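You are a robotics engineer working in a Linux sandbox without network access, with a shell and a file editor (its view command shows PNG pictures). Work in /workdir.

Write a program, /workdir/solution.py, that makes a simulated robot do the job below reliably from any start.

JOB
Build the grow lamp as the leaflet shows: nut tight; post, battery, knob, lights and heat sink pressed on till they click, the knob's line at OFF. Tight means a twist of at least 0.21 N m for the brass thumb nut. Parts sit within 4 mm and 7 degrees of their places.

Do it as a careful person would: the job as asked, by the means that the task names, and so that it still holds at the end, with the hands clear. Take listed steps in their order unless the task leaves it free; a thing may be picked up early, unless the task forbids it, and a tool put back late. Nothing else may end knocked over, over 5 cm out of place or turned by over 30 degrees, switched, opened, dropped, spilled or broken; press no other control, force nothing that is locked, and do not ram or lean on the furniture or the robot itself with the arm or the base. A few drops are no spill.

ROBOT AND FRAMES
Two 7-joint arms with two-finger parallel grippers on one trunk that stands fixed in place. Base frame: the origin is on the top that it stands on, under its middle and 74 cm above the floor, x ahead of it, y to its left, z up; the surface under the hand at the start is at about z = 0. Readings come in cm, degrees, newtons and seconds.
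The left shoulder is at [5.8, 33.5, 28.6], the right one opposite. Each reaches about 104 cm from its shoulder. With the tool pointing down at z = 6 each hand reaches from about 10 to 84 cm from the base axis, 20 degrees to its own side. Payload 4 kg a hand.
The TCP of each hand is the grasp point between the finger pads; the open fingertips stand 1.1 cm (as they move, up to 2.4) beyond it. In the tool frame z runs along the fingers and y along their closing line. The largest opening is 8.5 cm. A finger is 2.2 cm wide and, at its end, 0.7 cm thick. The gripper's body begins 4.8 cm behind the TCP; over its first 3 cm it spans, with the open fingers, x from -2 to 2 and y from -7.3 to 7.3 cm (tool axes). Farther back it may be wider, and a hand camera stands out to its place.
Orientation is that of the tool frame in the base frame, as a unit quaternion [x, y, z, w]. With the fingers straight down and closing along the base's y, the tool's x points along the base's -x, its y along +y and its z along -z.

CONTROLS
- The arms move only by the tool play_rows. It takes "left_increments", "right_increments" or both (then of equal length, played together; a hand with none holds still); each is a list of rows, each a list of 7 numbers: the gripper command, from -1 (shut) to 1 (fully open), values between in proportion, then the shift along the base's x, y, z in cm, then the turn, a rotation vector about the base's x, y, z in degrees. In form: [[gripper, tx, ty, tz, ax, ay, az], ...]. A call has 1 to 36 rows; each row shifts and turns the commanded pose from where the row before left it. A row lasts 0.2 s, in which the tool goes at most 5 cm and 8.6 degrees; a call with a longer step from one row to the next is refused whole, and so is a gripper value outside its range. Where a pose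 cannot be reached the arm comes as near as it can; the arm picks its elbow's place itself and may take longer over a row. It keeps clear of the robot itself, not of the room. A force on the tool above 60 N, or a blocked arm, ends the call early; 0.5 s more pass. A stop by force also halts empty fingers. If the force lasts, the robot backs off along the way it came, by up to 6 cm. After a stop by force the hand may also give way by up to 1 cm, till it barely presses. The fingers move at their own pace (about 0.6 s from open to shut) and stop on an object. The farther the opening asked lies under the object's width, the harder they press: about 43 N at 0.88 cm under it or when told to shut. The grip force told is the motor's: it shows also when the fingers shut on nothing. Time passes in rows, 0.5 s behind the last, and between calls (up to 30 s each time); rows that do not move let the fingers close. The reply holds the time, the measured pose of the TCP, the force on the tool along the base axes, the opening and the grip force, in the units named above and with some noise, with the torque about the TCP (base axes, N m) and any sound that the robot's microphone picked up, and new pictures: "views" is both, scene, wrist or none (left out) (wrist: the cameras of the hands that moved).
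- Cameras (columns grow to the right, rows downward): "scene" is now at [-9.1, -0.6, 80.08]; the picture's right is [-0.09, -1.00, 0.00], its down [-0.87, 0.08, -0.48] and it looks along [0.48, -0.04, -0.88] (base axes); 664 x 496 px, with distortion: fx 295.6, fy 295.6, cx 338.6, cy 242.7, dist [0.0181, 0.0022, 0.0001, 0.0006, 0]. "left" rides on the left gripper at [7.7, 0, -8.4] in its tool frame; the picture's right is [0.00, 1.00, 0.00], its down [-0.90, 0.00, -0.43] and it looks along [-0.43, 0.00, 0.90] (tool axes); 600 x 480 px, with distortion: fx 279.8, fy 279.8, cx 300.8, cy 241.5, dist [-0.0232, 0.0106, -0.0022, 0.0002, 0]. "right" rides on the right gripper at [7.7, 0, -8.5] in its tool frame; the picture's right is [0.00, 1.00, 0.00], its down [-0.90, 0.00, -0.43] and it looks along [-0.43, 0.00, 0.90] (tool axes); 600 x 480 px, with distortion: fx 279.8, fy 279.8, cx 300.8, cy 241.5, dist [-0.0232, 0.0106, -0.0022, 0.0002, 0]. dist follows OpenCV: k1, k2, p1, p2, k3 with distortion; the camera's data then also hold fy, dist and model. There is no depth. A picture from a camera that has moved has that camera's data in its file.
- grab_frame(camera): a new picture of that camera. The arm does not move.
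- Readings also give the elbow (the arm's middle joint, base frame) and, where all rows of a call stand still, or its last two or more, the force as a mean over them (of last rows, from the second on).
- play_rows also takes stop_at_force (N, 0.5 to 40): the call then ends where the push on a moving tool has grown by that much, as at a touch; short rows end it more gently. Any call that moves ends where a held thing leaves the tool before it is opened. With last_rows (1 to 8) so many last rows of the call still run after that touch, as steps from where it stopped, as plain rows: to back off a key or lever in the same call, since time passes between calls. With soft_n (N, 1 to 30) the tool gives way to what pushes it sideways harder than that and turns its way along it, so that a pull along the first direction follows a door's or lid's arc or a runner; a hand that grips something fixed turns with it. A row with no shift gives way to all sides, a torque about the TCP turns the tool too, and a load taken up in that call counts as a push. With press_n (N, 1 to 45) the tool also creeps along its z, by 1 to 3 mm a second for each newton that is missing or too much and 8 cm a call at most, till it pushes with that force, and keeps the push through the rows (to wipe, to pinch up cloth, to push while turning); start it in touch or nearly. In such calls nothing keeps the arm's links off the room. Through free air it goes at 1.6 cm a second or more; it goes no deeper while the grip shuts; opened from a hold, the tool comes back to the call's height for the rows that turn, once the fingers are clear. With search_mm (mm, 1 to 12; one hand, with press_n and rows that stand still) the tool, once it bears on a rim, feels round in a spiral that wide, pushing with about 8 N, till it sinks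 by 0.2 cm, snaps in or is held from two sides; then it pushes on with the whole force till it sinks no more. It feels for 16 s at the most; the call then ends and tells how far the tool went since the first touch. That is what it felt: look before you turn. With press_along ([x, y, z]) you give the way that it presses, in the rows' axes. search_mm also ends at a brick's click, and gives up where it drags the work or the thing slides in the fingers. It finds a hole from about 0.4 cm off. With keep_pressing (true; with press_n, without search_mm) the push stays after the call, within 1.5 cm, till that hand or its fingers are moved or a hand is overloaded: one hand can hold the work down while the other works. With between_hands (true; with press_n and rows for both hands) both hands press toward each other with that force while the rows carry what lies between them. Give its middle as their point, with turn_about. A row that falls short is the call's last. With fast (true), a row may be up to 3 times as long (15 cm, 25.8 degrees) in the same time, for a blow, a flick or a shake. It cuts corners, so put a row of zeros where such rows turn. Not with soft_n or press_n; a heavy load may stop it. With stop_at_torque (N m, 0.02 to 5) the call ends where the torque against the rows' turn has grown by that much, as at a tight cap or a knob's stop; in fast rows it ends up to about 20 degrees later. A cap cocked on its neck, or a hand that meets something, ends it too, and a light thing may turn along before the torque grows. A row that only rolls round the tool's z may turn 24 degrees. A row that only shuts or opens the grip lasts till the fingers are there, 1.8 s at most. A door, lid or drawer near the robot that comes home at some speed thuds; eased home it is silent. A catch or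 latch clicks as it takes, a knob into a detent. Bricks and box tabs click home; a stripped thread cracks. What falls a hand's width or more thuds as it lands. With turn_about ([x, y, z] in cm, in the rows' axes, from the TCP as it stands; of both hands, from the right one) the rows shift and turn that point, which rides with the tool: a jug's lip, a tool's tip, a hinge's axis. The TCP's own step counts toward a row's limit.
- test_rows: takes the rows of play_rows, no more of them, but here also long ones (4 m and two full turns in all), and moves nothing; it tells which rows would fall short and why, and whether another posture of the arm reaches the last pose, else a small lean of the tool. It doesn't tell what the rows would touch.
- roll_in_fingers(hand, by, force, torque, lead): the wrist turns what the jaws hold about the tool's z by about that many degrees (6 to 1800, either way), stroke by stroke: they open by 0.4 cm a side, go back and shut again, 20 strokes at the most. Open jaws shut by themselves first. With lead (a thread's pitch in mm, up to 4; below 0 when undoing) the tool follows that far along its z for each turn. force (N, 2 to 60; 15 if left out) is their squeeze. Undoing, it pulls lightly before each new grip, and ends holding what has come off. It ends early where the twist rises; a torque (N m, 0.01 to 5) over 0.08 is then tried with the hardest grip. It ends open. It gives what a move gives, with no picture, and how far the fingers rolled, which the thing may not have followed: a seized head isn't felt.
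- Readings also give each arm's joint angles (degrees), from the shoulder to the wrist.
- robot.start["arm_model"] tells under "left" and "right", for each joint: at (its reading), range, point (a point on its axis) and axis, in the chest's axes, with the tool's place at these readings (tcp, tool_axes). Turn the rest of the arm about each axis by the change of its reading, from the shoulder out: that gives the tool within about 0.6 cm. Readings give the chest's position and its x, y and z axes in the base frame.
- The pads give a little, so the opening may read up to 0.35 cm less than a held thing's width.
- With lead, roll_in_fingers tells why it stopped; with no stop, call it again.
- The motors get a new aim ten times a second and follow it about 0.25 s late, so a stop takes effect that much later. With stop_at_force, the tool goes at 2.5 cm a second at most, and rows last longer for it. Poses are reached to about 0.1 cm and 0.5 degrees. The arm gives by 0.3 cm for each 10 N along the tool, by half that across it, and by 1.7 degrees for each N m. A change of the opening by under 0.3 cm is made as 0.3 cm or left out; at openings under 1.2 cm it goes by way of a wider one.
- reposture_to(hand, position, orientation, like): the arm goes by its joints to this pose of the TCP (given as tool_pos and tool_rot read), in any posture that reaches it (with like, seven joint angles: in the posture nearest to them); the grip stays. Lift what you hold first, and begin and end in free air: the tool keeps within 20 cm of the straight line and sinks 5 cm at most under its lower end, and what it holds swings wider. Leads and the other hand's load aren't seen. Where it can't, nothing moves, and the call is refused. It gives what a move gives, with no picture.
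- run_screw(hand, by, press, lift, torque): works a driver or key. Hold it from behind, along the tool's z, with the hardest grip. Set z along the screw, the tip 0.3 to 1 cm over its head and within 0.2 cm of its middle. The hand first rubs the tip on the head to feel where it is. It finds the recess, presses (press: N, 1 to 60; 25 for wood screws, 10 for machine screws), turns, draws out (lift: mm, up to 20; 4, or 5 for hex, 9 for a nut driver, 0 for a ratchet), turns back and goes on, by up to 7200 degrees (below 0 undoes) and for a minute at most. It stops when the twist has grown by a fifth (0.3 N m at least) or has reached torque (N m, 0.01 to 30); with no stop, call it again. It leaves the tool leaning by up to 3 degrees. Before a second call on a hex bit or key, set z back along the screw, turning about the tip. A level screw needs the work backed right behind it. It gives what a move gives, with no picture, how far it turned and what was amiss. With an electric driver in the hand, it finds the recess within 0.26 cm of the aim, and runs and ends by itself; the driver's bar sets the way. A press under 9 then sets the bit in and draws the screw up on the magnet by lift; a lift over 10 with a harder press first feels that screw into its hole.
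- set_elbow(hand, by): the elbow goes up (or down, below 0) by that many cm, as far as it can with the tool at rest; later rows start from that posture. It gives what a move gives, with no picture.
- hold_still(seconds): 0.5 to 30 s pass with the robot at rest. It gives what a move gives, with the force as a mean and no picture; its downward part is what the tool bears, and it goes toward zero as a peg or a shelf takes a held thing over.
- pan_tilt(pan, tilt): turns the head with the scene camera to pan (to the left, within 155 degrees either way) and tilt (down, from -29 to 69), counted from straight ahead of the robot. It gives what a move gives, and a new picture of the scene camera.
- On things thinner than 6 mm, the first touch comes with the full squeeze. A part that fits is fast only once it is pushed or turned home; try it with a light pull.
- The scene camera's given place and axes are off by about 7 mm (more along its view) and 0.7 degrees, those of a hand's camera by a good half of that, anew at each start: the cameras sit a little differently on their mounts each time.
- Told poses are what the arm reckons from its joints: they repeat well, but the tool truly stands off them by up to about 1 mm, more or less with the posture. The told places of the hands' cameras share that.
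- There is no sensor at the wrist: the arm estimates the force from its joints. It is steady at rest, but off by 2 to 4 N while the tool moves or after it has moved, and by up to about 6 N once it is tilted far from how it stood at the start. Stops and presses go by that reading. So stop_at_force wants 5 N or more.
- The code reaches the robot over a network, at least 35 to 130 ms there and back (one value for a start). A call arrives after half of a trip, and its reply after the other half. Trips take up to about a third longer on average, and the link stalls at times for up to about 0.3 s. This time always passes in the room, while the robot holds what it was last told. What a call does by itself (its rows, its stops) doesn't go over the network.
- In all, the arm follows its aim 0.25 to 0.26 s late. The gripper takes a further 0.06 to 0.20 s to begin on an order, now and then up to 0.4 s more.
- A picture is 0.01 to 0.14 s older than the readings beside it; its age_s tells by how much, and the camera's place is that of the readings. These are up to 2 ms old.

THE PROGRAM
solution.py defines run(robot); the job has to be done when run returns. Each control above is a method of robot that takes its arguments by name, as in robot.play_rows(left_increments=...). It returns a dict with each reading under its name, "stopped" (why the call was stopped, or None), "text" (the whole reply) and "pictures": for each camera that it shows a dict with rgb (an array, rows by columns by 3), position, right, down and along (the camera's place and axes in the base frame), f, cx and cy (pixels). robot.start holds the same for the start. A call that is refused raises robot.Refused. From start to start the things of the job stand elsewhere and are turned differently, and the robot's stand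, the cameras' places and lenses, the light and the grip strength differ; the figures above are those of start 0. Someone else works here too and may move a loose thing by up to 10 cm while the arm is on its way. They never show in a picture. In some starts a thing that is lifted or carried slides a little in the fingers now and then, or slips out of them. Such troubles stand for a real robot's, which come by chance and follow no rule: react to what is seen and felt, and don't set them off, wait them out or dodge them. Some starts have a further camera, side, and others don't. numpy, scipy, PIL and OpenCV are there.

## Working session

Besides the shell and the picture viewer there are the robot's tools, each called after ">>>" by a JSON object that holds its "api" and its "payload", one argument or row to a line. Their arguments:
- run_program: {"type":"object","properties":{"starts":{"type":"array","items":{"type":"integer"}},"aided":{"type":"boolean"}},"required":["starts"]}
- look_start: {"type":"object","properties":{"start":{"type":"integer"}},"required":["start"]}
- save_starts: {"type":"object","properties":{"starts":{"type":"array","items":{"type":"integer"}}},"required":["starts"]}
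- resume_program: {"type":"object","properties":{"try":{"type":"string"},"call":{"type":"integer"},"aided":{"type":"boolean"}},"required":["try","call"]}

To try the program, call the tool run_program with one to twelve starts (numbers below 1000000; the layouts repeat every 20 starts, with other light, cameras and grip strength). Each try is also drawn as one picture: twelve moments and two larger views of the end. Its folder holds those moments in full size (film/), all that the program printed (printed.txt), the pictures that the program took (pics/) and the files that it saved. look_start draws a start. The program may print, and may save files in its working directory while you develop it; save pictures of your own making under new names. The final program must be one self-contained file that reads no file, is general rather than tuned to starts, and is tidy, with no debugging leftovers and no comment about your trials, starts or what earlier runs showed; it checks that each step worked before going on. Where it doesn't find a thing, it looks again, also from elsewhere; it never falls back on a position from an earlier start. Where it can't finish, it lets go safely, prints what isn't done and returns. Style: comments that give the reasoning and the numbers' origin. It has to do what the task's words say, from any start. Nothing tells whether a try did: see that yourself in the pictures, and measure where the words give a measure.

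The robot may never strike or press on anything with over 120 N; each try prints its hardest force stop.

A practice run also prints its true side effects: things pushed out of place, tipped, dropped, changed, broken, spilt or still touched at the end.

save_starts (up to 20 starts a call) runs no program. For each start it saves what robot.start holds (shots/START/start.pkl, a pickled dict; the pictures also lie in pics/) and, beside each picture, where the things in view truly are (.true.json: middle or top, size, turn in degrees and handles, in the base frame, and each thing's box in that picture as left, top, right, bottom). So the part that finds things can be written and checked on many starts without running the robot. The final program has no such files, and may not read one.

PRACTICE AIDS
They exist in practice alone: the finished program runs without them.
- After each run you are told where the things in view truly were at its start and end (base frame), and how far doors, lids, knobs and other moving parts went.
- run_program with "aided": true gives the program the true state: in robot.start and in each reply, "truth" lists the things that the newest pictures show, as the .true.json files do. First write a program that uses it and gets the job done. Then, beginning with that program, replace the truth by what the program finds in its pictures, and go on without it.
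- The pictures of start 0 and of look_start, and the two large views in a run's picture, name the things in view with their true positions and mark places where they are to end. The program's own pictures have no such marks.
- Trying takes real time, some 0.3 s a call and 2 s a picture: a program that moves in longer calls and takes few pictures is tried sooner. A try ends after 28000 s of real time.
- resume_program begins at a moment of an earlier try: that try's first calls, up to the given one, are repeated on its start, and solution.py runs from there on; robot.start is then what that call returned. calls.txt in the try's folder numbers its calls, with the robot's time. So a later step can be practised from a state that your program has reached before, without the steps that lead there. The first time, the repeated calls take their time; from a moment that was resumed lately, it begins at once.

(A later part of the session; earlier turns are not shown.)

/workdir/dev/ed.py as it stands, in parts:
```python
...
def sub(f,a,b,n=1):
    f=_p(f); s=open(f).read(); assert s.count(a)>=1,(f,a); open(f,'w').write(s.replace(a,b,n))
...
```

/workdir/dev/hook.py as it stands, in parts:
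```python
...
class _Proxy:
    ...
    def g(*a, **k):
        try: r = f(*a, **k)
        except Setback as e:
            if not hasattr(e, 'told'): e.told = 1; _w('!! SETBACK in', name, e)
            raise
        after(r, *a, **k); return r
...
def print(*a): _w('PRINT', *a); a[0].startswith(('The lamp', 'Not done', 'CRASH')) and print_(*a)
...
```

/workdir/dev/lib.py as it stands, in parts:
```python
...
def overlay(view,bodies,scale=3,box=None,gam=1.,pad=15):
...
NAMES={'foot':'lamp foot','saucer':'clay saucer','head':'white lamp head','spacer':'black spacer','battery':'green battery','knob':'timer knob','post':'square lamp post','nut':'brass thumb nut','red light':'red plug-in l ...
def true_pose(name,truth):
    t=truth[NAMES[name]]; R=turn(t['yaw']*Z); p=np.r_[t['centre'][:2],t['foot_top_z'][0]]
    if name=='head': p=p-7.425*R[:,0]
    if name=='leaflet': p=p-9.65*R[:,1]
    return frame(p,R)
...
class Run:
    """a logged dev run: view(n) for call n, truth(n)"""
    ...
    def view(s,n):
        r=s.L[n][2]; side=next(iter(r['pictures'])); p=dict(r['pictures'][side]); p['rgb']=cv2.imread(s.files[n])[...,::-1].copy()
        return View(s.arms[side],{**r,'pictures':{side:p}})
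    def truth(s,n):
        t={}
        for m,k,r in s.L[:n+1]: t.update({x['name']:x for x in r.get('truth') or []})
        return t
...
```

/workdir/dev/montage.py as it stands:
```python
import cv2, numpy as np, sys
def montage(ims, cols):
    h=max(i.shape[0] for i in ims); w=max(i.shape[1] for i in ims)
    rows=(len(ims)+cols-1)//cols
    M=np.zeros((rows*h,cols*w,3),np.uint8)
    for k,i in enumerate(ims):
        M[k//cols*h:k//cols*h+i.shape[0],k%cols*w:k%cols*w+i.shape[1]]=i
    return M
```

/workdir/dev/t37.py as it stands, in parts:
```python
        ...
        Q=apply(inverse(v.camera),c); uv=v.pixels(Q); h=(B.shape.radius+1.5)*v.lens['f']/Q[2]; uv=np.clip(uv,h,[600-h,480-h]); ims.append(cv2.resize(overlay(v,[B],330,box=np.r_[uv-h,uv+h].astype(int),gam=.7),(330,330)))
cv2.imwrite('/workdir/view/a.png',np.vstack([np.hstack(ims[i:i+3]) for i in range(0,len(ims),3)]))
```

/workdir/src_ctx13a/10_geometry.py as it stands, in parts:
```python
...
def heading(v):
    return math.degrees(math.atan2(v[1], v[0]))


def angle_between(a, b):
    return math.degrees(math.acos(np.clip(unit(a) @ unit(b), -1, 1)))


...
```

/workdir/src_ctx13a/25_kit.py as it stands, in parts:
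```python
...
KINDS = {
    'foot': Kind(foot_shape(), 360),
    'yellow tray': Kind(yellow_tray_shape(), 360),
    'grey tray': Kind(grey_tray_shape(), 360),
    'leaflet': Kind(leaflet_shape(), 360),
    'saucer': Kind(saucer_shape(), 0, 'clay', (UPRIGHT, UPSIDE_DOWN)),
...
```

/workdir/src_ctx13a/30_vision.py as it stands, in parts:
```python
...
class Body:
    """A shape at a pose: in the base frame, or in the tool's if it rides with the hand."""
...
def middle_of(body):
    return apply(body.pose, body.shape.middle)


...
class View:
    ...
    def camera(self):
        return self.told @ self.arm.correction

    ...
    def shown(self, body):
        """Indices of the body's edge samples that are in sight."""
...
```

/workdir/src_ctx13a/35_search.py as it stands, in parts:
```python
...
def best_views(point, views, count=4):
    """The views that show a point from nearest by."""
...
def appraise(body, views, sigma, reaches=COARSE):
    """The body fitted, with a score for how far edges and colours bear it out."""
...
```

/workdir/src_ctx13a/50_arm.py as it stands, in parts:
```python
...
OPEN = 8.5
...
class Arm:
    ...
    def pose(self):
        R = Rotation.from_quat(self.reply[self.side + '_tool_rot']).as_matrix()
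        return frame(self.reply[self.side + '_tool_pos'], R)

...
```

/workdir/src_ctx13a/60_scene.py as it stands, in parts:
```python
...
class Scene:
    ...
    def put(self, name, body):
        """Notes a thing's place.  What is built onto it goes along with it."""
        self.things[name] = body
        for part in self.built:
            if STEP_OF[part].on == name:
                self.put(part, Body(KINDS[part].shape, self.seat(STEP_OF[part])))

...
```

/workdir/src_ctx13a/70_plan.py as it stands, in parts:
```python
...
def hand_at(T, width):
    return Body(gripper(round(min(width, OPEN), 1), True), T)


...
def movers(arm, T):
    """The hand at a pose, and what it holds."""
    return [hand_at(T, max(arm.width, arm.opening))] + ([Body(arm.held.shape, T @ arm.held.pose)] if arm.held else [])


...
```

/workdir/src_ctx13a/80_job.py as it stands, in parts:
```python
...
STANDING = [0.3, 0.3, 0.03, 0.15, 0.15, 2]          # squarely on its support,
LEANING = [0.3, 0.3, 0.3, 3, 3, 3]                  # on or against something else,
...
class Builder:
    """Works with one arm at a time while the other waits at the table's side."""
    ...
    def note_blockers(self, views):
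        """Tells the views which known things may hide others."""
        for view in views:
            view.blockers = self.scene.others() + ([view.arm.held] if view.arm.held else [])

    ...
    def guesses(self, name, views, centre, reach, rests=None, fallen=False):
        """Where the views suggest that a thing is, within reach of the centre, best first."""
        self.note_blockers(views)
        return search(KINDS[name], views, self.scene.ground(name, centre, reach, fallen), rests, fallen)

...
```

View /workdir/runs/048_start211/film.png

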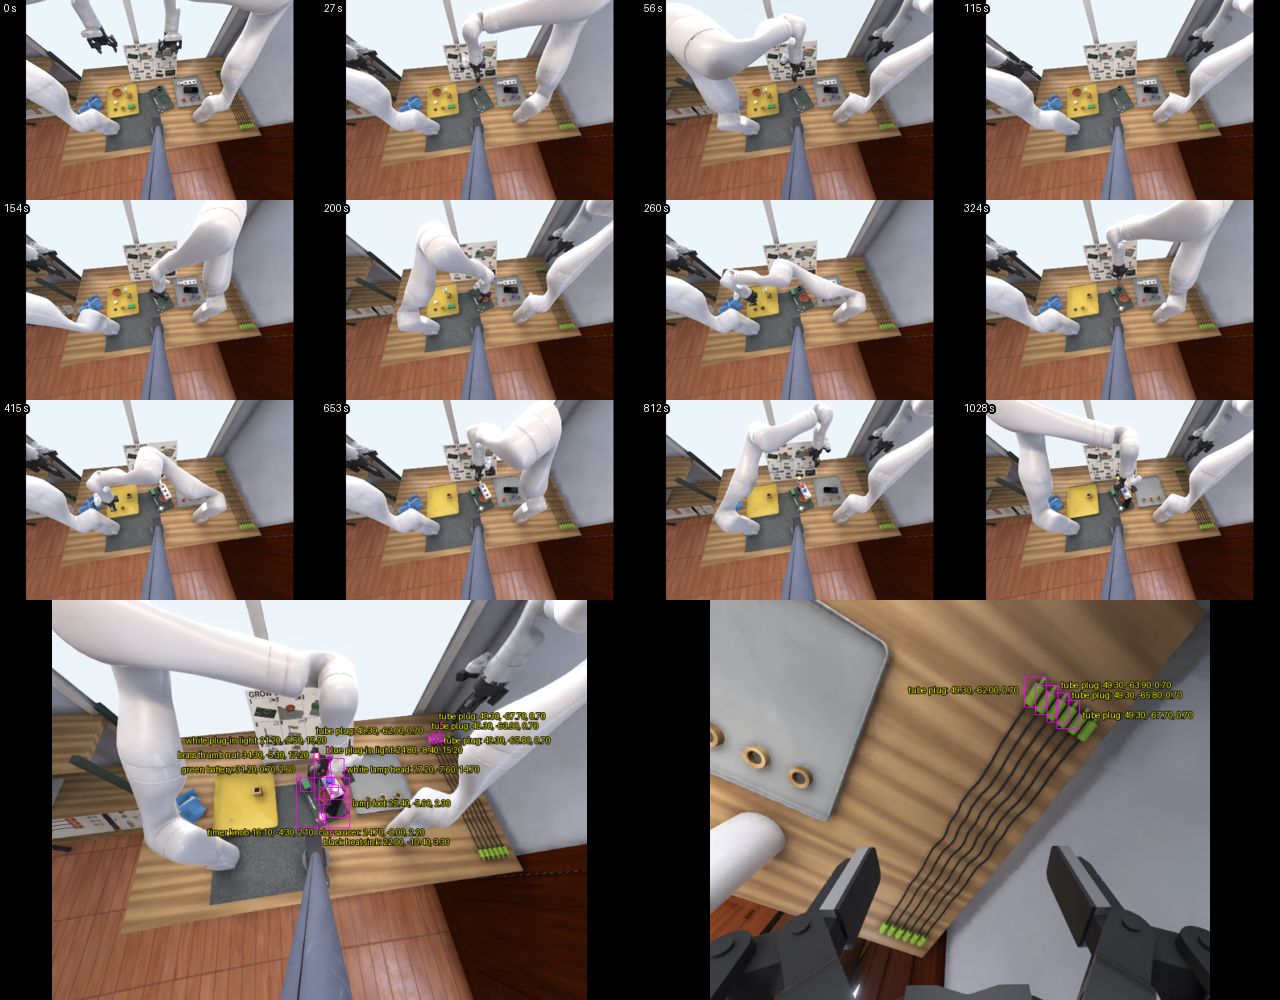

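```bash
cd /workdir
cd dev; python3 - <<'E'
from ed import *
sub('70_plan','''    """The hand at a pose, and what it holds."""
    return [hand_at(T, max(arm.width, arm.opening))] + ([Body(arm.held.shape, T @ arm.held.pose)] if arm.held else [])''',
'''    """The hand at a pose and what it holds; or the empty hand, as wide as it is and as it is going to be."""
    return [hand_at(T, arm.width), Body(arm.held.shape, T @ arm.held.pose) if arm.held else hand_at(T, arm.opening)]''')
E
cat t47.py; cat ../src/35_search.py
```

```text
"""t47.py run part calls... : fallen search on logged views, true scene otherwise"""
from lib import *
import time
R=Run(sys.argv[1]); name=sys.argv[2]; ns=[int(a) for a in sys.argv[3:]]; truth=R.truth(ns[-1])
class Rb: pass
rb=Rb(); rb.start=R.L[0][2]; b=Builder(rb)
for n in NAMES:
    if n!=name and NAMES[n] in truth: b.scene.put(n,Body(KINDS[n].shape,true_pose(n,truth)))
t=truth[NAMES[name]]; t0=time.time()
g=b.guesses(name,[R.view(n) for n in ns],np.array(t['centre'])+[4,-6,0],22,fallen=True)
print(t['centre'],t['yaw'],t['tilt'],f'{time.time()-t0:.0f}s'); 
for x in g[:4]: print('  ',middle_of(x),'y%.0f t%.0f s%.2f'%(heading(x.pose[:3,0]),angle_between(x.pose[:3,2],Z),x.score))


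# ---------------------------------------------------------------- finding things

def batches(places, views, radius):
    """Each view with batches of the places that it shows, in its camera's frame."""
    for view in views:
        back = inverse(view.camera)
        middles = np.float32(apply(back, places))
        some = np.flatnonzero(view.within(view.pixels(middles), -8 * radius) & (middles[:, 2] > 5))
        for i in range(0, len(some), 4000):
            yield view, back[:3, :3], some[i:i + 4000], middles[some[i:i + 4000], None]


def colour_about(colour, places, views, offsets, gather):
    """The share of the views that show the colour at the offsets from each place: at any
    of them or on average, as gather has it."""
    found, sought = np.zeros(len(places)), np.full(len(places), 0.2)
    for view, back, some, middles in batches(places, views, 0):
        weight = sample(view.open_pixels, view.pixels(middles))[:, 0]
        found[some] += weight * gather(sample(view.likeness(colour), view.pixels(middles + np.float32(offsets @ back.T))), 1)
        sought[some] += weight
    return found / sought


def telling(shape, R):
    """Which of the shape's spots have a known colour when it is turned by R: steel
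    mirrors whatever is about, unless it faces up."""
    _, N, colours = shape.spots
    return (colours != 'steel') | (N @ R[2] > 0.6)


def colour_match(shape, R, places, views):
    """For the shape turned by R with its middle at each of the places: the share
    of its spots facing the cameras that have their colours."""
    if not shape.spots:
        return np.ones(len(places))
    P, N, colours = (column[telling(shape, R)] for column in shape.spots)
    P, N = (P - shape.middle) @ R.T, N @ R.T
    found, sought = np.zeros(len(places)), np.ones(len(places))
    for view, back, some, middles in batches(places, views, shape.radius):
        front = unit(view.camera[:3, 3] - places[some]) @ N.T > 0.3
        for colour in set(colours[front.any(0)]):
            k = (colours == colour) & front.any(0)
            uv = view.pixels(middles + np.float32(P[k] @ back.T))
            weight = front[:, k] * view.within(uv) * sample(view.open_pixels, uv)
            found[some] += (weight * sample(view.likeness(colour), uv)).sum(1)
            sought[some] += weight.sum(1)
    return found / sought


def edge_match(shape, R, places, views, step):
    """The same for its edges: how well they run with the pictures' grain, blurred
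    to suit the step between the places."""
    edges = [column[::len(column) // 160 + 1] for column in shape.edges]
    found, sought = np.zeros(len(places)), np.full(len(places), 10.0)
    for view, back, some, middles in batches(places, views, shape.radius):
        front = facing(edges, (view.camera[:3, 3] - places[some]) @ R + shape.middle)
        k = front.any(0)
        P, along = (np.float32(v[k] @ R.T @ back.T) for v in (edges[0] - shape.middle, edges[1]))
        Q = middles + P
        uv = view.pixels(Q)
        du, dv = np.moveaxis(along[:, :2] - Q[..., :2] / np.maximum(Q[..., 2:], 1) * along[:, 2:], 2, 0)
        weight = front[:, k] * view.within(uv) * sample(view.open_pixels, uv)
        blur = round(0.55 * step * view.lens['f'] / np.median(middles[..., 2]) + 0.5)
        grain = sample(view.grain(min(blur, 8)), uv)
        run = (grain[..., 0] * (du * du - dv * dv) + grain[..., 1] * 2 * du * dv) / (du * du + dv * dv + 1e-9)
        found[some] += (weight * np.minimum(run, 0.8)).sum(1)
        sought[some] += weight.sum(1)
    return found / sought


def best_views(point, views, count=4):
    """The views that show a point from nearest by."""
    def distance(view):
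        Q = apply(inverse(view.camera), point)
        uv = view.pixels(Q)
        shown = Q[2] > 2 and view.within(uv, 20) and sample(view.open_pixels, uv[None, None])[0, 0] > 0.5
        return np.linalg.norm(Q) + 100 * (not shown)
    return sorted(views, key=distance)[:count]


def colours_shown(body, views):
    """The share of the body's spots in plain sight that have their colours."""
    found, sought = 0.3, 0.3
    for view in views if body.shape.spots else ():
        P, N, colours = body.shape.spots
        T = view.place(body)
        eye = apply(inverse(T), view.camera[:3, 3])
        uv = view.pixels(apply(inverse(view.camera) @ T, P))
        seen = ((unit(eye - P) * N).sum(1) > 0.3) & view.within(uv) & ~body.shape.hides(P, eye, -0.08)
        for k in np.flatnonzero(seen & telling(body.shape, T[:3, :3]) & view.unblocked(apply(T, P), body)):
            # In the hand's shadow, or turned from the light, a face is a third as bright;
            # and at a low angle the window's glare leaves a third of its colour.
            tones = sample(view.tones, uv[None, k:k + 1]) * [[1, 1, 1], [1.7, 1.7, 1], [3, 3, 1]]
            found += max(likeness(tones, colours[k])[0, 0], 0.75 * (likeness(tones, colours[k], 1.2) * [1, 0.9, 0.8]).max())
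            sought += 1
    return found / sought


def colour_beyond(body, colour, views):
    """The share of a halo just outside the body's outline that has the colour still,
    as when a small model is laid over a piece of something larger."""
    found, sought = 0.0, 1.0
    for view in views:
        Q = apply(inverse(view.camera) @ view.place(body), body.shape.corners)
        if Q[:, 2].min() > 2:
            uv = view.pixels(Q)
            grown = uv[:, None] + Shape.outline(O, 2.5 + 0.3 * view.lens['f'] / Q[:, 2].mean(), 0)[::6, :2]
            hull = cv2.convexHull(np.float32(grown.reshape(-1, 2)))[:, 0]
            halo = np.linspace(hull, np.roll(hull, 1, 0), 8)
            weight = view.within(halo) * sample(view.open_pixels, halo) * np.linalg.norm(halo[1] - halo[0], axis=1)
            found += (weight * sample(view.likeness(colour), halo)).sum()
            sought += weight.sum()
    return found / sought


def read_line(knob, views):
    """The knob turned so that its line lies on the reddest ray of its top, and how
    clearly that ray stands out, from 0 to 1."""
    angles = np.radians(np.arange(0, 360, 2))
    rays = np.array([np.c_[-r * np.sin(angles), r * np.cos(angles), np.full(180, 1.8)] for r in (0.45, 0.65, 0.85, 1.05)])
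    redness, total = np.zeros(180), 1e-9
    for view in views:
        T = view.place(knob)
        eye = apply(inverse(T), view.camera[:3, 3]) - 1.8 * Z
        uv = view.pixels(apply(inverse(view.camera) @ T, rays))
        if unit(eye)[2] > 0.25 and view.within(uv).all():
            weight = 1 / (eye @ eye)
            seen = view.unblocked(apply(T, rays.reshape(-1, 3)), knob).reshape(4, -1)
            redness += weight * (seen * sample(view.tones, uv)[..., 0]).mean(0)
            total += weight
    redness = (redness - np.median(redness)) / total
    peak = np.maximum(redness - 0.6 * redness.max(), 0)
    T = knob.pose @ frame(R=turn(heading([peak @ np.cos(angles), peak @ np.sin(angles)]) * Z))
    return Body(knob.shape, T, knob.in_hand, knob.score), min(redness.max() / 0.08, 1)


def lettered(battery, views):
    """How clearly the lettering stands upright on the battery's sides: about 1 if it is in
    plain sight, 0 if not.  Only this tells the battery's top from its other long faces."""
    x, z = np.mgrid[-2.1:2.11:0.1, 0.4:2.41:0.1].reshape(2, -1)
    strokes = np.vstack([np.linspace(a, b, 12) for line in LETTERING for a, b in itertools.pairwise(line)])
    ink = np.exp(-(cdist(np.c_[x, z], strokes).min(1) / 0.22) ** 2)
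    terms, clarity = np.c_[ink, np.ones(len(x)), x, z, z * z], 0.0       # the rest takes up glare and shade
    for view, side in itertools.product(views, (1, -1)):
        P = apply(battery.pose, np.c_[side * x, np.full(len(x), -1.4 * side), z])
        uv = view.pixels(apply(inverse(view.camera), P))
        slope = -side * unit(view.camera[:3, 3] - P.mean(0)) @ battery.pose[:3, 1]
        seen = view.within(uv) & view.unblocked(P, battery)
        if slope > 0.15 and seen.mean() > 0.6:
            paleness = sample(view.tones, uv[None, seen])[0, :, :2].sum(1)
            clarity += min(slope / 0.4, 1) * np.linalg.lstsq(terms[seen], paleness, rcond=None)[0][0]
    return clarity


def ribbed(sink, views):
    """How clearly fins run along the heat sink's upper face: 1 if they do, 0 on its plain underside."""
    P = np.array([(x, y, 2.0 * (sink.pose[2, 2] > 0)) for x in (-4, -2, 0, 2, 4) for y in (-1, 0, 1)])
    runs = []
    for view in views:
        T = inverse(view.camera) @ sink.pose
        uv = view.pixels(apply(T, P))
        du, dv = unit(view.pixels(apply(T, P + 0.3 * X)) - uv).T
        run = (sample(view.grain(3), uv[None])[0] * np.c_[du * du - dv * dv, 2 * du * dv]).sum(1)
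        runs += list(run[view.within(uv) & view.unblocked(apply(sink.pose, P), sink)])
    return np.clip(np.median(runs) / 0.5, 0, 1) if runs else 0.5


def appraise(body, views, sigma, reaches=COARSE):
    """The body fitted, with a score for how far edges and colours bear it out."""
    body = fit(body, views, sigma, reaches)
    up = views[0].place(body)[2, 2]
    if body.shape is KINDS['knob'].shape:
        body, line = read_line(body, views)
        body = fit(body, views, np.minimum(sigma, 0.5), FINE[2:])
        body.score *= 0.6 + 0.4 * line if up > 0.5 else 0.9
    if body.shape is KINDS['battery'].shape and not body.in_hand:
        # A plain face reads within 0.05 of nothing; so in doubt it lies as it was thought to.
        body = rolled(body, max((0, 90, 180, 270), key=lambda roll: lettered(rolled(body, roll), views) - 0.15 * bool(roll)))
    if body.shape is KINDS['nut'].shape and up < -0.97:
        body.score *= 1.25      # an upright nut has no edge that an overturned one lacks
    if body.shape is KINDS['heat sink'].shape and abs(up) > 0.7 and not body.in_hand:
        body.score *= 1 - 0.35 * abs(ribbed(body, views) - (up > 0))
    body.score *= colours_shown(body, views) ** 0.5
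    return body


def refit(body, views, sigmas):
    """The body fitted with the least of these freedoms that explains the pictures
    nearly as well as any, as a free fit also follows every glint and shadow."""
    best = None
    for sigma in sigmas:
        other = max((appraise(best or body, views, sigma, reaches) for reaches in (COARSE, WIDE)), key=score_of)
        if best is None or other.score > 1.15 * best.score + 0.04:
            best = other
    return best


def tumbled(kind, body, views):
    """The body in the same place, but turned as fits best: one that fell may lean on
    anything, and the outline of a small round one is much the same any way up."""
    best, place = body, np.r_[middle_of(body)[:2], lowest(body)]
    for tilt in (0, 20, 40) if kind.period else range(0, 181, 30):
        for yaw in np.linspace(0, 360, min(round(18 * math.sin(math.radians(tilt))) + 1, 9), endpoint=False):
            R = turn(tilt * turn(yaw * Z) @ X) @ body.pose[:3, :3]
            other = appraise(Body(body.shape, laid(body.shape, R, place)), views, [0.5, 0.5, 0.5, 5, 5, 5], WIDE[2:])
            if lowest(other) > -0.5:
                best = max(best, other, key=score_of)
    return best


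def search(kind, views, ground, rests=None, fallen=False):
    """Tries the thing at every place and heading, first by colour, then by edges, and
    fits the best few.  ground(step) gives the places where it might stand."""
    shape = kind.shape
    step = float(np.clip(shape.radius / 11, 0.35, 1.2))
    places, starts = ground(step), []
    alone = np.ones(len(places))
    if kind.colour:
        star, halo = 0.85 * np.vstack([0 * X, np.eye(3), -np.eye(3)]), Shape.outline(O, shape.radius + 0.9, 0)[::3]
        share = colour_about(kind.colour, places + shape.middle[2] * Z, views, star, np.max)
        places = places[share > max(0.35, (0.5 if fallen else 0.7) * share.max(initial=0))]     # the lamp may hide it
        alone = 1 - 0.8 * colour_about(kind.colour, places + shape.middle[2] * Z, views, halo, np.mean)
    for rest in rests or kind.rests + kind.propped * fallen:
        period = kind.period if rest in (UPRIGHT, UPSIDE_DOWN) else 360
        tries = []
        count = 4 * math.ceil(math.radians(period) * shape.radius / step / 6)       # square to the table too
        for yaw in np.linspace(0, period, count or 1, endpoint=False):
            R = turn(yaw * Z) @ turn(rest)
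            middles = places - ((shape.corners - shape.middle) @ R[2]).min() * Z
            colour = colour_match(shape, R, middles, views)
            good = np.flatnonzero(colour > max(0.3, 0.6 * colour.max(initial=0)))
            worth = alone[good] * colour[good] ** 0.5 * edge_match(shape, R, middles[good], views, step)
            tries += [(worth[i], yaw, middles[good[i]], R) for i in np.argsort(-worth)[:100]]
        kept = []
        for one in sorted(tries, key=lambda t: -t[0]):
            if len(kept) < (30 if fallen else 3) and all(
                    np.linalg.norm(one[2] - other[2]) > 4 * step or abs(wrap(one[1] - other[1], period or 1)) > 40
                    for other in kept):
                kept.append(one)
        starts += kept

    def weighed(body):
        near = best_views(middle_of(body), views)
        score = body.score * (1 - 0.6 * colour_beyond(body, kind.colour, near) if kind.colour else 1)
        # In doubt, a thing still stands as it was laid out.
        return replace(body, score=score * (1 if body.pose[2, 2] > 0.9 else 0.92))

    def fitted(middle, R):
        if step > 1:        # a large thing has parallel lines, on which a fit from a step off would catch
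            close = middle + np.mgrid[-3:4, -3:4, 0:1].reshape(3, -1).T * step / 4
            middle = close[np.argmax(colour_match(shape, R, close, views) * edge_match(shape, R, close, views, step / 4))]
        return appraise(Body(shape, frame(middle - R @ shape.middle, R)), best_views(middle, views),
                        [step, step, 0.1, 0.3, 0.3, 8], (6 * min(step, 0.7) + 2,) + COARSE)

    least = (0.3 if fallen else 0.6) * max((start[0] for start in starts), default=0)
    fits = [fitted(middle, R) for worth, _, middle, R in starts if worth > least]
    found = sorted(map(weighed, fits), key=score_of, reverse=True)
    if fallen:
        for body in sorted(fits, key=lambda body: -weighed(body).score)[:3]:
            leaning = weighed(tumbled(kind, body, best_views(middle_of(body), views)))
            if leaning.score > 1.1 * found[0].score + 0.04:
                found.insert(0, leaning)
    for view in views:
        view.forget()
    return found
```

```bash
cd /workdir/dev; cat lib.py | head -90; cat > t49.py <<'E'
"""t49.py run part calls... : score at the true pose, per view, with crops"""
from lib import *
R=Run(sys.argv[1]); name=sys.argv[2]; ns=[int(a) for a in sys.argv[3:]] or sorted(R.files)
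class Rb: pass
rb=Rb(); rb.start=R.L[0][2]
print(sorted(R.files))
E
python3 t49.py 048_start211 'heat sink'; ls ../runs/048_start211 ../runs/048_start211/pics | head -50
```

```text
import sys, glob, pickle, os
sys.path.insert(0,'/workdir/dev')
from montage import montage
for _f in sorted(glob.glob('/workdir/src/*.py')): exec(compile(open(_f).read(),_f,'exec'))
np.set_printoptions(precision=2,suppress=True,linewidth=160)
class FakeArm0:
    def __init__(s,side,x=np.zeros(6)):
        s.side=side
        a=np.radians(25.45)
        s.told_mount=frame([7.638,-0.027,-8.542],turn([-.03,0,.06])@np.c_[[0,1,0],[-np.cos(a),0,-np.sin(a)],[-np.sin(a),0,np.cos(a)]])
        s.mount=s.told_mount@frame(x[:3],turn(x[3:]))
def overlay(view,bodies,scale=3,box=None,gam=1.,pad=15):
    pts=[]
    for b in bodies:
        i=view.shown(b)
        if not len(i): continue
        T=inverse(view.camera)@view.place(b); Q=apply(T,b.shape.edges[0][i]); pts.append(view.pixels(Q))
    pts=np.vstack(pts) if pts else np.array([[0,0],[599,479.]])
    if box is None: box=np.r_[np.maximum(pts.min(0)-pad,0),np.minimum(pts.max(0)+pad,[600,480])].astype(int)
    im=(255*(view.lens["rgb"][box[1]:box[3],box[0]:box[2],::-1]/255)**gam).astype(np.uint8)
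    if scale>20: scale=scale/max(im.shape[:2])
    im=cv2.resize(im,None,fx=scale,fy=scale,interpolation=cv2.INTER_CUBIC)
    for p in (pts-box[:2]+.5)*scale-.5: cv2.circle(im,tuple((p*8).round().astype(int)),8,(255,0,255),-1,cv2.LINE_AA,3)
    return im[::-1,::-1].copy()
def dimfit(build,p0,poses,viewsets,sig,reaches=(3,2,2,1.5,1.2,1.2,1,1),free=None,in_hand=False,psig=.1):
    """fit dimensions (dict) and poses (one per view set)"""
    p=dict(p0); names=free or list(p); poses=list(poses); start=list(poses)
    for reach in reaches:
        sh=build(**p); dP=[]
        for n in names:
            s2=build(**{**p,n:p[n]+1e-6}); dP.append((s2.edges[0]-sh.edges[0])/1e-6 if len(s2.edges[0])==len(sh.edges[0]) else (sh.edges[0]-build(**{**p,n:p[n]-1e-6}).edges[0])/1e-6)
        m=len(names); N=m+6*len(poses); pr=np.r_[np.full(m,1/psig**2),np.tile(1/np.maximum(sig,1e-4)**2,len(poses))]
        H=np.diag(pr); b=-pr*np.r_[[p[n]-p0[n] for n in names],np.concatenate([np.r_[a[:3,3]-s[:3,3],turn_of(a[:3,:3]@s[:3,:3].T)] for a,s in zip(poses,start)])]
        for k,views in enumerate(viewsets):
            body=Body(sh,poses[k],in_hand)
            for v in views:
                i=v.shown(body)
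                if not len(i): continue
                g,Q,r=v.pull(body,i,reach); R=(inverse(v.camera)@v.place(body))[:3,:3]
                J=np.zeros((len(r),N)); J[:,m+6*k:m+6*k+6]=pose_rows(v,body,g,Q)
                for j,d in enumerate(dP): J[:,j]=(g*(d[i]@R.T)).sum(1)
                H+=J.T@J; b+=J.T@r
        x=np.linalg.solve(H,b)
        for j,n in enumerate(names): p[n]+=x[j]
        poses=[nudged(T,x[m+6*k:m+6*k+6]) for k,T in enumerate(poses)]
    sd=np.sqrt(np.diag(np.linalg.inv(H)))
    print(' '.join(f'{n}={p[n]:.3f}({sd[j]*1000:.0f})' for j,n in enumerate(names)))
    sh=build(**p); bodies=[Body(sh,T,in_hand) for T in poses]
    for b,vs in zip(bodies,viewsets): print('  pose',b.pose[:3,3],turn_of(b.pose[:3,:3]),'score %.2f'%agreement(b,vs,[v.shown(b) for v in vs]))
    return p,bodies

class FakeArm(FakeArm0):
    def __init__(s,side,x=np.zeros(6)):
        FakeArm0.__init__(s,side); s.correction=frame(x[:3],turn(x[3:])); s.__dict__.pop('mount',None); s.held=None; s.gains=np.ones(3,np.float32)
FakeArm0.__init__=(lambda f:lambda s,side:(setattr(s,'side',side),setattr(s,'told_mount',frame([7.638,-0.027,-8.542],turn([-.03,0,.06])@np.c_[[0,1,0],[-np.cos(np.radians(25.45)),0,-np.sin(np.radians(25.45))],[-np.sin(np.radians(25.45)),0,np.cos(np.radians(25.45))]])))and None)(None)
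FakeArm.mount=property(lambda s:s.told_mount@s.correction)
def survey_log(k):
    L=pickle.load(open(sorted(glob.glob(f'/workdir/runs/01[12]_start{k}/log.pkl'))[-1],'rb'))
    arms={s:FakeArm(s) for s in ('right','left')}
    views=[View(arms['right' if i<7 else 'left'],r) for i,r in enumerate(L[1:])]
    for s,a in arms.items():
        Ms=[inverse(frame(r[s+'_tool_pos'],Rotation.from_quat(r[s+'_tool_rot']).as_matrix()))@told_camera(r['pictures'][s]) for r in L if s in r['pictures']]
        a.told_mount=nudged(Ms[0],np.mean([offset(Ms[0],M) for M in Ms],0))
    for a in arms.values(): balance(a,[v for v in views if v.arm is a])
    truth={}
    for r in L: truth.update({t['name']:t for t in r['truth']})
    return L,arms,views,truth
NAMES={'foot':'lamp foot','saucer':'clay saucer','head':'white lamp head','spacer':'black spacer','battery':'green battery','knob':'timer knob','post':'square lamp post','nut':'brass thumb nut','red light':'red plug-in light','blue light':'blue plug-in light','white light':'white plug-in light','heat sink':'black heat sink','leaflet':'grow lamp leaflet','yellow tray':'yellow lamp tray','grey tray':'grey lamp tray'}
def true_pose(name,truth):
    t=truth[NAMES[name]]; R=turn(t['yaw']*Z); p=np.r_[t['centre'][:2],t['foot_top_z'][0]]
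    if name=='head': p=p-7.425*R[:,0]
    if name=='leaflet': p=p-9.65*R[:,1]
    return frame(p,R)
import json
def pic_view(run,i,width,corr):
    """the i-th picture after the start's of a run, without log.pkl"""
    fs=[f for f in sorted(glob.glob(f'/workdir/runs/{run}/pics/*.png')) if '/000_' not in f]; f=fs[i]; side='left' if 'left' in f else 'right'
    p=json.load(open(f[:-3]+'json')); p['rgb']=cv2.imread(f)[...,::-1].copy()
    return View(FakeArm(side,np.array(corr,float)),{'pictures':{side:p},side+'_width':width})
class Run:
    """a logged dev run: view(n) for call n, truth(n)"""
    def __init__(s,name):
        s.d=f'/workdir/runs/{name}'; s.L=pickle.load(open(s.d+'/log.pkl','rb')); s.R=pickle.load(open(s.d+'/rec.pkl','rb'))
        fs=[f for f in sorted(glob.glob(s.d+'/pics/*.png')) if '/000_' not in f]
        ns=[n for n,(m,k,r) in enumerate(s.L) if n and r.get('pictures')]
        s.files=dict(zip(ns,fs)); s.arms={}
        for side in ('right','left'):
            a=FakeArm(side); rs=[r for r in s.R if r['side']==side]
            if rs: a.correction=rs[-1]['corr']; a.told_mount=rs[-1]['mount']
            s.arms[side]=a
[2, 4, 6, 9, 11, 13, 15, 17, 19, 21, 24, 26, 28, 30, 32, 34, 36, 46, 48, 50]
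../runs/048_start211:
calls.txt
film
film.png
log.pkl
log.txt
pics
printed.txt
rec.pkl
solution.py

../runs/048_start211/pics:
330_left.json
330_left.png
332_left.json
332_left.png
334_left.json
334_left.png
338_right.json
338_right.png
340_right.json
340_right.png
342_right.json
342_right.png
344_right.json
344_right.png
346_right.json
346_right.png
348_right.json
348_right.png
350_right.json
350_right.png
353_left.json
353_left.png
356_left.json
356_left.png
358_left.json
358_left.png
360_left.json
360_left.png
362_left.json
362_left.png
364_left.json
364_left.png
366_left.json
366_left.png
377_left.json
377_left.png
379_left.json
379_left.png
```

```bash
cd /workdir/dev; sed -n 90,110p lib.py; cat > t49.py <<'E'
"""t49.py run part calls... : score at the true pose, per view, with crops"""
from lib import *
R=Run(sys.argv[1]); name=sys.argv[2]; ns=[int(a) for a in sys.argv[3:]] or sorted(R.files)
R0=Run('047_start211'); truth=R0.truth(290); truth.update(R.truth(ns[-1]))
for side in R.arms:
    R.arms[side]=R0.arms[side]
class Rb: pass
rb=Rb(); rb.start=R0.L[0][2]; b=Builder(rb)
for n in NAMES:
    if n!=name and NAMES[n] in truth: b.scene.put(n,Body(KINDS[n].shape,true_pose(n,truth)))
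views=[R.view(n) for n in ns]; b.note_blockers(views)
body=Body(KINDS[name].shape,true_pose(name,truth)); print(truth[NAMES[name]])
ims=[]
for n,v in zip(ns,views):
    f=appraise(body,[v],STANDING); print(n,len(v.shown(body)),'%.2f'%f.score,middle_of(f),v.camera[:3,3])
    if len(v.shown(body)): ims.append(overlay(v,[body],300,gam=.6))
bv=best_views(middle_of(body),views); print([ns[views.index(v)] for v in bv])
for vs in (bv,views):
  for s in (STANDING,LEANING):
    f=appraise(body,vs,s); print('%.2f'%f.score,middle_of(f),angle_between(f.pose[:3,2],Z))
cv2.imwrite('/workdir/view/a.png',montage(ims,4))
E
python3 t49.py 048_start211 'heat sink' 2 4 6 9 11 13 15 17 24 26 28 30 32
```

```text
            s.arms[side]=a
        for a in s.arms.values():
            vs=[v for v in map(s.view,sorted(s.files)[:14]) if v.arm is a]
            if vs: balance(a,vs)
    def view(s,n):
        r=s.L[n][2]; side=next(iter(r['pictures'])); p=dict(r['pictures'][side]); p['rgb']=cv2.imread(s.files[n])[...,::-1].copy()
        return View(s.arms[side],{**r,'pictures':{side:p}})
    def truth(s,n):
        t={}
        for m,k,r in s.L[:n+1]: t.update({x['name']:x for x in r.get('truth') or []})
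        return t
    def rec(s,n,kind=None): return [r for r in s.R if r['n']==n and kind in (None,r['kind'])]
{'name': 'black heat sink', 'centre': [22.6, -7.7, 4.4], 'size': [12.3, 4.7, 2.4], 'yaw': -26.0, 'tilt': 0, 'foot_top_z': [3.2, 5.6]}
2 164 0.73 [22.62 -7.84  4.4 ] [ 14.79 -10.9   33.39]
4 172 0.71 [22.6  -7.77  4.4 ] [ 25.92 -15.62  33.37]
6 134 0.68 [22.66 -7.72  4.4 ] [30.59 -4.52 33.34]
9 145 0.58 [22.56 -7.78  4.4 ] [ 35.46 -11.77  32.02]
11 177 0.67 [22.6  -7.74  4.4 ] [40.15 -1.94 32.07]
13 234 0.75 [22.61 -7.74  4.4 ] [29.89  4.1  32.1 ]
15 137 0.71 [22.58 -7.74  4.41] [23.62 -4.67 32.03]
17 124 0.50 [22.61 -7.82  4.4 ] [ 33.36 -10.18  30.56]
24 223 0.75 [22.66 -7.72  4.4 ] [36.27  3.27 33.38]
26 203 0.53 [22.65 -7.72  4.4 ] [40.12 -6.9  33.35]
28 152 0.53 [22.57 -7.75  4.4 ] [ 29.29 -12.06  33.32]
30 177 0.71 [22.58 -7.75  4.41] [23.77 -2.6  33.28]
32 0 0.00 [22.6 -7.7  4.4] [33.67  9.82 31.74]
[15, 17, 30, 28]
0.65 [22.6  -7.76  4.42] 0.09853772123525316
0.67 [22.57 -7.77  4.36] 2.4605317237120023
0.69 [22.6  -7.76  4.36] 0.10297357411420972
0.69 [22.59 -7.76  4.31] 0.7991970058473482
```

View /workdir/view/a.png

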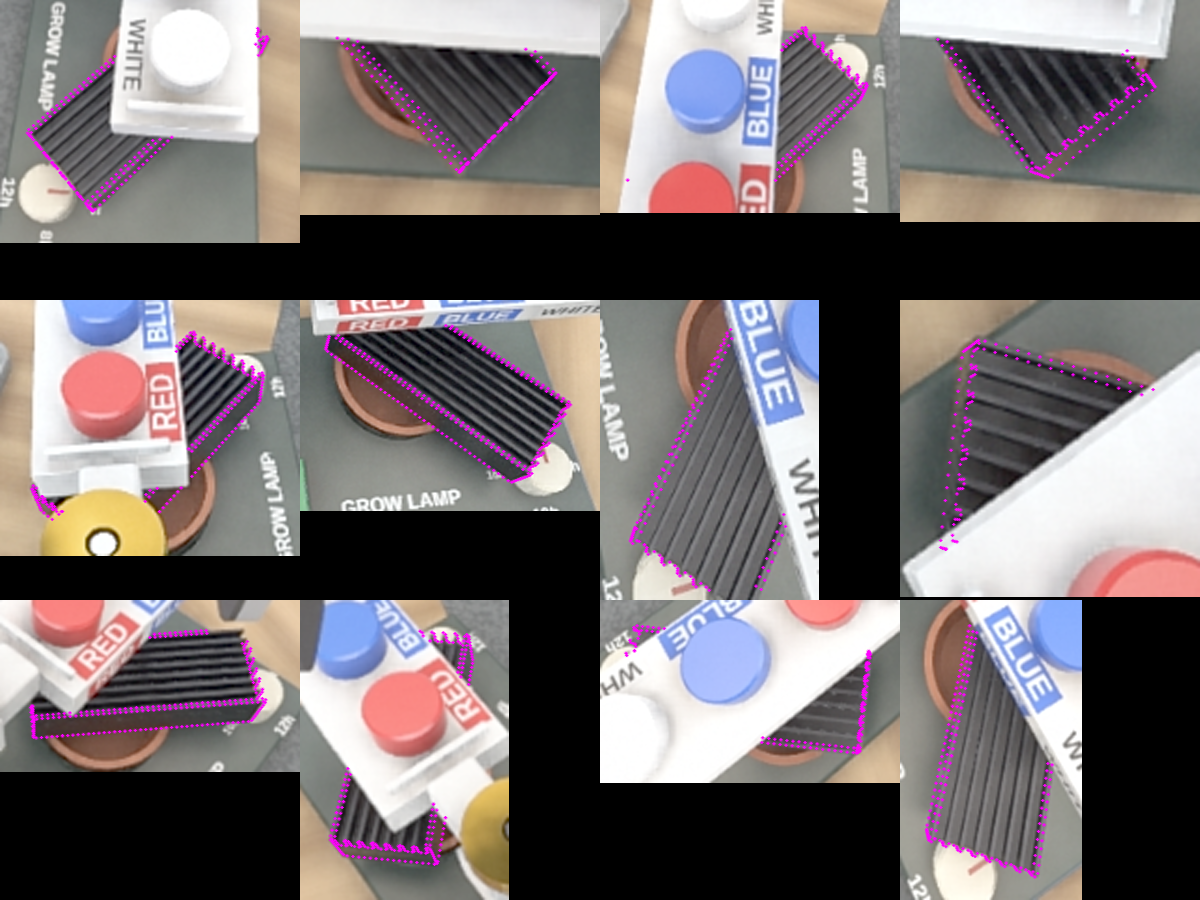

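```bash
cd /workdir/dev; cat >> t49.py <<'E'
import time
for vs in (views[:3],views[3:]):
    t0=time.time(); g=b.guesses(name,vs,middle_of(body)+[4,2,0],22,fallen=True); print('%.0fs'%(time.time()-t0))
    for x in g[:5]: print('  ',middle_of(x),'y%.0f t%.0f s%.2f'%(heading(x.pose[:3,0]),angle_between(x.pose[:3,2],Z),x.score))
E
python3 t49.py 048_start211 'heat sink' 2 4 6 9 11 13 15 17 24 26 28 30 32 | tail -12; grep -n "KINDS = " -B14 -A22 ../src/25_kit.py
```

```text
24s
   [29.79 -9.24  2.2 ] y18 t0 s0.42
   [20.96 -5.31  3.56] y164 t90 s0.40
   [30.86 -8.92  2.25] y18 t180 s0.37
   [18.73 -5.95  5.12] y-15 t90 s0.35
   [18.57 -6.48  3.72] y151 t90 s0.35
31s
   [19.66 -6.93  1.41] y154 t10 s0.64
   [19.53 -7.09  2.13] y153 t0 s0.49
   [19.17 -6.42  3.34] y-24 t12 s0.47
   [20.18 -6.72  3.74] y157 t12 s0.43
   [21.26 -6.48  5.88] y155 t92 s0.41
151-SQUAT = ('battery', 'knob', 'spacer', 'nut')
152-
153-
154-@dataclass(eq=False)
155-class Kind:
156-    """What is known of a thing before it is seen."""
157-    shape: Shape
158-    period: float               # the turn about its z after which it is the same; 0 if round
159-    colour: str = None          # a colour that always shows near its middle
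160-    rests: tuple = (UPRIGHT,)   # the ways that it can lie,
161-    propped: tuple = ()         # and lean on something after a fall, if it is long
162-
163-
164-ANY_WAY = (UPRIGHT, UPSIDE_DOWN, ON_SIDE)
165:KINDS = {
166-    'foot': Kind(foot_shape(), 360),
167-    'yellow tray': Kind(yellow_tray_shape(), 360),
168-    'grey tray': Kind(grey_tray_shape(), 360),
169-    'leaflet': Kind(leaflet_shape(), 360),
170-    'saucer': Kind(saucer_shape(), 0, 'clay', (UPRIGHT, UPSIDE_DOWN)),
171-    'battery': Kind(battery_shape(), 180, 'green', (UPRIGHT, ON_END)),
172-    'knob': Kind(knob_shape(), 0, 'white', ANY_WAY),
173-    'post': Kind(post_shape(), 90, None, (UPRIGHT, (88, 0, 0)), ((68, 0, 0), (110, 0, 0))),
174-    'head': Kind(head_shape(), 360, 'white', ANY_WAY + ((-90, 0, 0),), ((35, 0, 0), (-35, 0, 0))),
175-    'spacer': Kind(washer_shape(1.1, 0.65, 0, 0.8, 'dark'), 0, 'dark', (UPRIGHT, ON_SIDE)),
176-    'nut': Kind(nut_shape(), 0, 'brass', ANY_WAY),
177-    **{colour + ' light': Kind(light_shape(colour), 0, colour, ANY_WAY + (ON_STEM,)) for colour in HOLES},
178-    'heat sink': Kind(sink_shape(), 180, 'black', ANY_WAY, ((35, 0, 0), (0, 12, 0))),
179-}
180-
181-
182-@dataclass(eq=False)
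183-class Hold:
184-    """A way to take a part: across width, with the pads on the band from low to high."""
185-    width: float
186-    low: float
187-    high: float
```

```bash
cd /workdir; sed -n 1,215p src/30_vision.py
```

```text
# ---------------------------------------------------------------- vision

# The ranges of log(red / green), log(blue / green) and log brightness that each
# material takes under the room's lights, in a camera that shows its own hand as HAND_GREY.
HAND_GREY = np.float32([56, 55.5, 57.5])
TOE = 14        # with this added, sRGB values are a plain power of the light
PALETTE = {
    'olive': ((-0.17, -0.03), (-0.11, 0.0), (3.9, 4.85)),
    'clay': ((0.42, 0.66), (-0.6, -0.2), (3.8, 5.0)),
    'white': ((-0.05, 0.09), (-0.25, 0.04), (5.25, 5.6)),
    'shaded': ((-0.06, 0.14), (-0.36, 0.06), (4.7, 5.6)),       # the side of a white thing
    'red': ((0.7, 1.6), (-0.25, 0.08), (3.9, 5.2)),
    'line': ((0.14, 1.6), (-0.18, 0.08), (4.2, 5.5)),           # red, blurred with white
    'blue': ((-0.7, -0.15), (0.4, 1.0), (4.0, 5.2)),
    'label': ((-0.7, -0.05), (0.15, 1.0), (4.3, 5.4)),          # blue, blurred with white
    'paper': ((-0.08, 0.1), (-0.1, 0.1), (4.4, 5.6)),
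    'steel': ((-0.08, 0.1), (-0.15, 0.1), (4.4, 5.6)),          # where it mirrors the ceiling
    'black': ((-0.12, 0.16), (-0.5, 0.18), (2.0, 4.25)),
    'dark': ((-0.06, 0.18), (-0.55, 0.16), (3.0, 4.6)),
    'green': ((-0.8, -0.28), (-0.78, -0.35), (4.0, 5.15)),
    'brass': ((0.12, 0.45), (-2.6, -0.85), (3.9, 5.3)),
    'wood': ((0.14, 0.4), (-0.6, -0.2), (4.3, 5.35)),
    'cream': ((-0.03, 0.12), (-0.6, -0.15), (4.6, 5.6)),
    'glowing': ((-0.05, 0.12), (-0.6, 0.04), (5.0, 5.6)),       # cream that faces the light
    'yellow': ((0.07, 0.22), (-0.85, -0.62), (4.6, 5.35)),
    'grey': ((-0.08, 0.04), (-0.04, 0.07), (4.8, 5.35)),
}


def likeness(tones, colour, shade=0.0):
    """How well pixels fit a colour of the palette, which may be darker by shade, from 0 to 1."""
    low, high = np.float32(PALETTE[colour]).T
    miss = (tones - np.clip(tones, low - np.float32(shade * Z), high)) / np.float32([0.05, 0.07, 0.15])
    return np.exp(-(miss ** 2).sum(2) / 2)


@dataclass(eq=False)
class Body:
    """A shape at a pose: in the base frame, or in the tool's if it rides with the hand."""
    shape: Shape
    pose: np.ndarray
    in_hand: bool = False
    score: float = 0.0


def score_of(body):
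    return body.score


def middle_of(body):
    return apply(body.pose, body.shape.middle)


def lowest(body):
    return (body.shape.corners @ body.pose[2, :3]).min() + body.pose[2, 3]


def squared(body, normal):
    """The body turned about its middle to lie true against a face with that normal
    (the table, a finger's pad), if that takes less than 8 degrees."""
    own = normal @ body.pose[:3, :3]
    R = body.pose[:3, :3] @ turn_onto(np.where(np.abs(own) < 0.14, 0, own), own)
    return Body(body.shape, frame(middle_of(body) - R @ body.shape.middle, R), body.in_hand, body.score)


def rolled(body, angle):
    """The body in the same place, turned about its own x."""
    R = body.pose[:3, :3] @ turn(angle * X)
    return Body(body.shape, frame(middle_of(body) - R @ body.shape.middle, R), body.in_hand, body.score)


def laid(shape, R, place):
    """The pose of a shape turned by R that lies with its middle over the place."""
    return frame(place - (R @ shape.middle) * [1, 1, 0] - (shape.corners @ R[2]).min() * Z, R)


def settled(body):
    """A body that touches down nearly upright, once it has been let go."""
    R = turn_onto(body.pose[:3, 2], Z) @ body.pose[:3, :3]
    return Body(body.shape, laid(body.shape, R, np.r_[middle_of(body)[:2], lowest(body)]))


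def on_table(body):
    return Body(body.shape, frame(body.pose[:3, 3] * [1, 1, 0], turn(heading(body.pose[:3, 0]) * Z)))


def sample(image, pixels, mode=cv2.INTER_LINEAR):
    return cv2.remap(image, pixels.astype(np.float32), None, mode, borderMode=cv2.BORDER_REPLICATE)


def told_camera(picture):
    u, _, vt = np.linalg.svd(np.c_[picture['right'], picture['down'], picture['along']])
    return frame(picture['position'], u @ vt)


class View:
    """One picture of a hand's camera, with the tool's pose and what may hide things."""

    def __init__(self, arm, reply):
        picture = reply['pictures'][arm.side]
        self.arm, self.lens = arm, picture
        self.told = told_camera(picture)
        self.width = round(reply[arm.side + '_width'], 1)
        self.held, self.blockers = [arm.held] if arm.held else [], []
        self.forget()

    def forget(self):
        """Frees the maps that a search has made."""
        self._likeness, self._grain = {}, {}

    @property
    def soft(self):
        return cv2.GaussianBlur(self.lens['rgb'].astype(np.float32), (0, 0), 0.7)

    @cached_property
    def tones(self):
        """The picture in the palette's terms, without its camera's cast and exposure."""
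        raw = self.soft
        rgb = (raw + TOE) * self.arm.gains - TOE
        # A clipped channel tells only the least that it is: it is taken for the strongest.
        rgb += np.clip((raw - 245) / 8, 0, 1) * (rgb.max(2, keepdims=True) - rgb)
        log = np.log(np.clip(rgb, 0, 255) + 8)
        return np.dstack([log[..., 0] - log[..., 1], log[..., 2] - log[..., 1], log.mean(2)])

    @cached_property
    def slopes(self):
        return [cv2.Sobel(self.soft, -1, dx, 1 - dx, scale=1 / 8) for dx in (1, 0)]

    @cached_property
    def level(self):
        return cv2.GaussianBlur(self.soft.mean(2), (0, 0), 2.5) + 25

    @property
    def camera(self):
        return self.told @ self.arm.correction

    @property
    def tool(self):
        return self.told @ inverse(self.arm.told_mount)

    def place(self, body):
        return self.tool @ body.pose if body.in_hand else body.pose

    def pixels(self, Q):
        """Pixels of points in the camera's frame (OpenCV's lens model)."""
        k1, k2, p1, p2, _ = map(float, self.lens['dist'])
        z = np.maximum(Q[..., 2], 0.5)
        x, y = np.clip(Q[..., 0] / z, -3, 3), np.clip(Q[..., 1] / z, -3, 3)
        r = x * x + y * y
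        s = 1 + k1 * r + k2 * r * r
        u = self.lens['f'] * (x * s + 2 * p1 * x * y + p2 * (r + 2 * x * x)) + self.lens['cx']
        v = self.lens['fy'] * (y * s + p1 * (r + 2 * y * y) + 2 * p2 * x * y) + self.lens['cy']
        return np.stack([u, v], -1)

    def within(self, uv, border=4):
        h, w = self.lens['rgb'].shape[:2]
        u, v = uv[..., 0], uv[..., 1]
        return (u > border) & (v > border) & (u < w - 1 - border) & (v < h - 1 - border)

    def unblocked(self, points, body=None):
        """Which points (base frame) neither the hand nor another known thing hides."""
        eye = self.camera[:3, 3]
        clear = np.ones(len(points), bool)
        for other in [Body(gripper(self.width), np.eye(4), True)] + self.blockers:
            if body is not None and other.shape is body.shape:
                continue
            back = inverse(self.place(other))
            # Edges close to another outline are spoilt by the blur; what is held
            # touches the fingers and can spare no margin.
            margin = -0.03 if body is not None and body.in_hand or not other.in_hand else 0.15
            clear[clear] = ~other.shape.hides(apply(back, points[clear]), apply(back, eye), margin)
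        return clear

    def shows(self, points, body):
        """Whether the picture has most of a body's points in it, with nothing else before them."""
        return (self.within(self.pixels(apply(inverse(self.camera), points))) & self.unblocked(points, body)).mean() > 0.7

    @cached_property
    def open_pixels(self):
        """1 where the picture shows more than the hand and what it holds."""
        h, w = self.lens['rgb'].shape[:2]
        v, u = np.mgrid[3:h:6, 3:w:6].reshape(2, -1)
        rays = np.c_[(u - self.lens['cx']) / self.lens['f'], (v - self.lens['cy']) / self.lens['fy'], np.ones(len(u))]
        hidden = np.zeros(len(rays), bool)
        for body in [Body(gripper(self.width), np.eye(4))] + self.held:
            T = inverse(body.pose) @ self.arm.mount
            hidden |= body.shape.hides(apply(T, 30 * rays), T[:3, 3], 0.3)
        return cv2.resize(np.float32(~hidden).reshape(len(range(3, h, 6)), -1), (w, h))

    def likeness(self, colour):
        if colour not in self._likeness:
            self._likeness[colour] = likeness(self.tones, colour)
        return self._likeness[colour]

    def grain(self, blur):
        """The edges' directions as a field of doubled angles, in which the two sides
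        of a line add up and the speckle of a cloth cancels."""
        if blur not in self._grain:
            gx, gy = self.slopes
            field = np.dstack([(gy * gy - gx * gx).sum(2), (-2 * gx * gy).sum(2)])
            field /= ((gx * gx + gy * gy).sum(2) + (1.5 * EDGE_CONTRAST * self.level) ** 2)[..., None]
            self._grain[blur] = cv2.GaussianBlur(field, (0, 0), blur) * math.hypot(1, blur / 2)
        return self._grain[blur]

    def shown(self, body):
        """Indices of the body's edge samples that are in sight."""
        T, P = self.place(body), body.shape.edges[0]
        eye = apply(inverse(T), self.camera[:3, 3])
        Q = apply(inverse(self.camera) @ T, P)
        index = np.flatnonzero(facing(body.shape.edges, eye) & self.within(self.pixels(Q)) & (Q[:, 2] > 2))
        index = index[~body.shape.hides(P[index], eye)]
        return index[self.unblocked(apply(T, P[index]), body)]

    def trace(self, body, index, reach):
```

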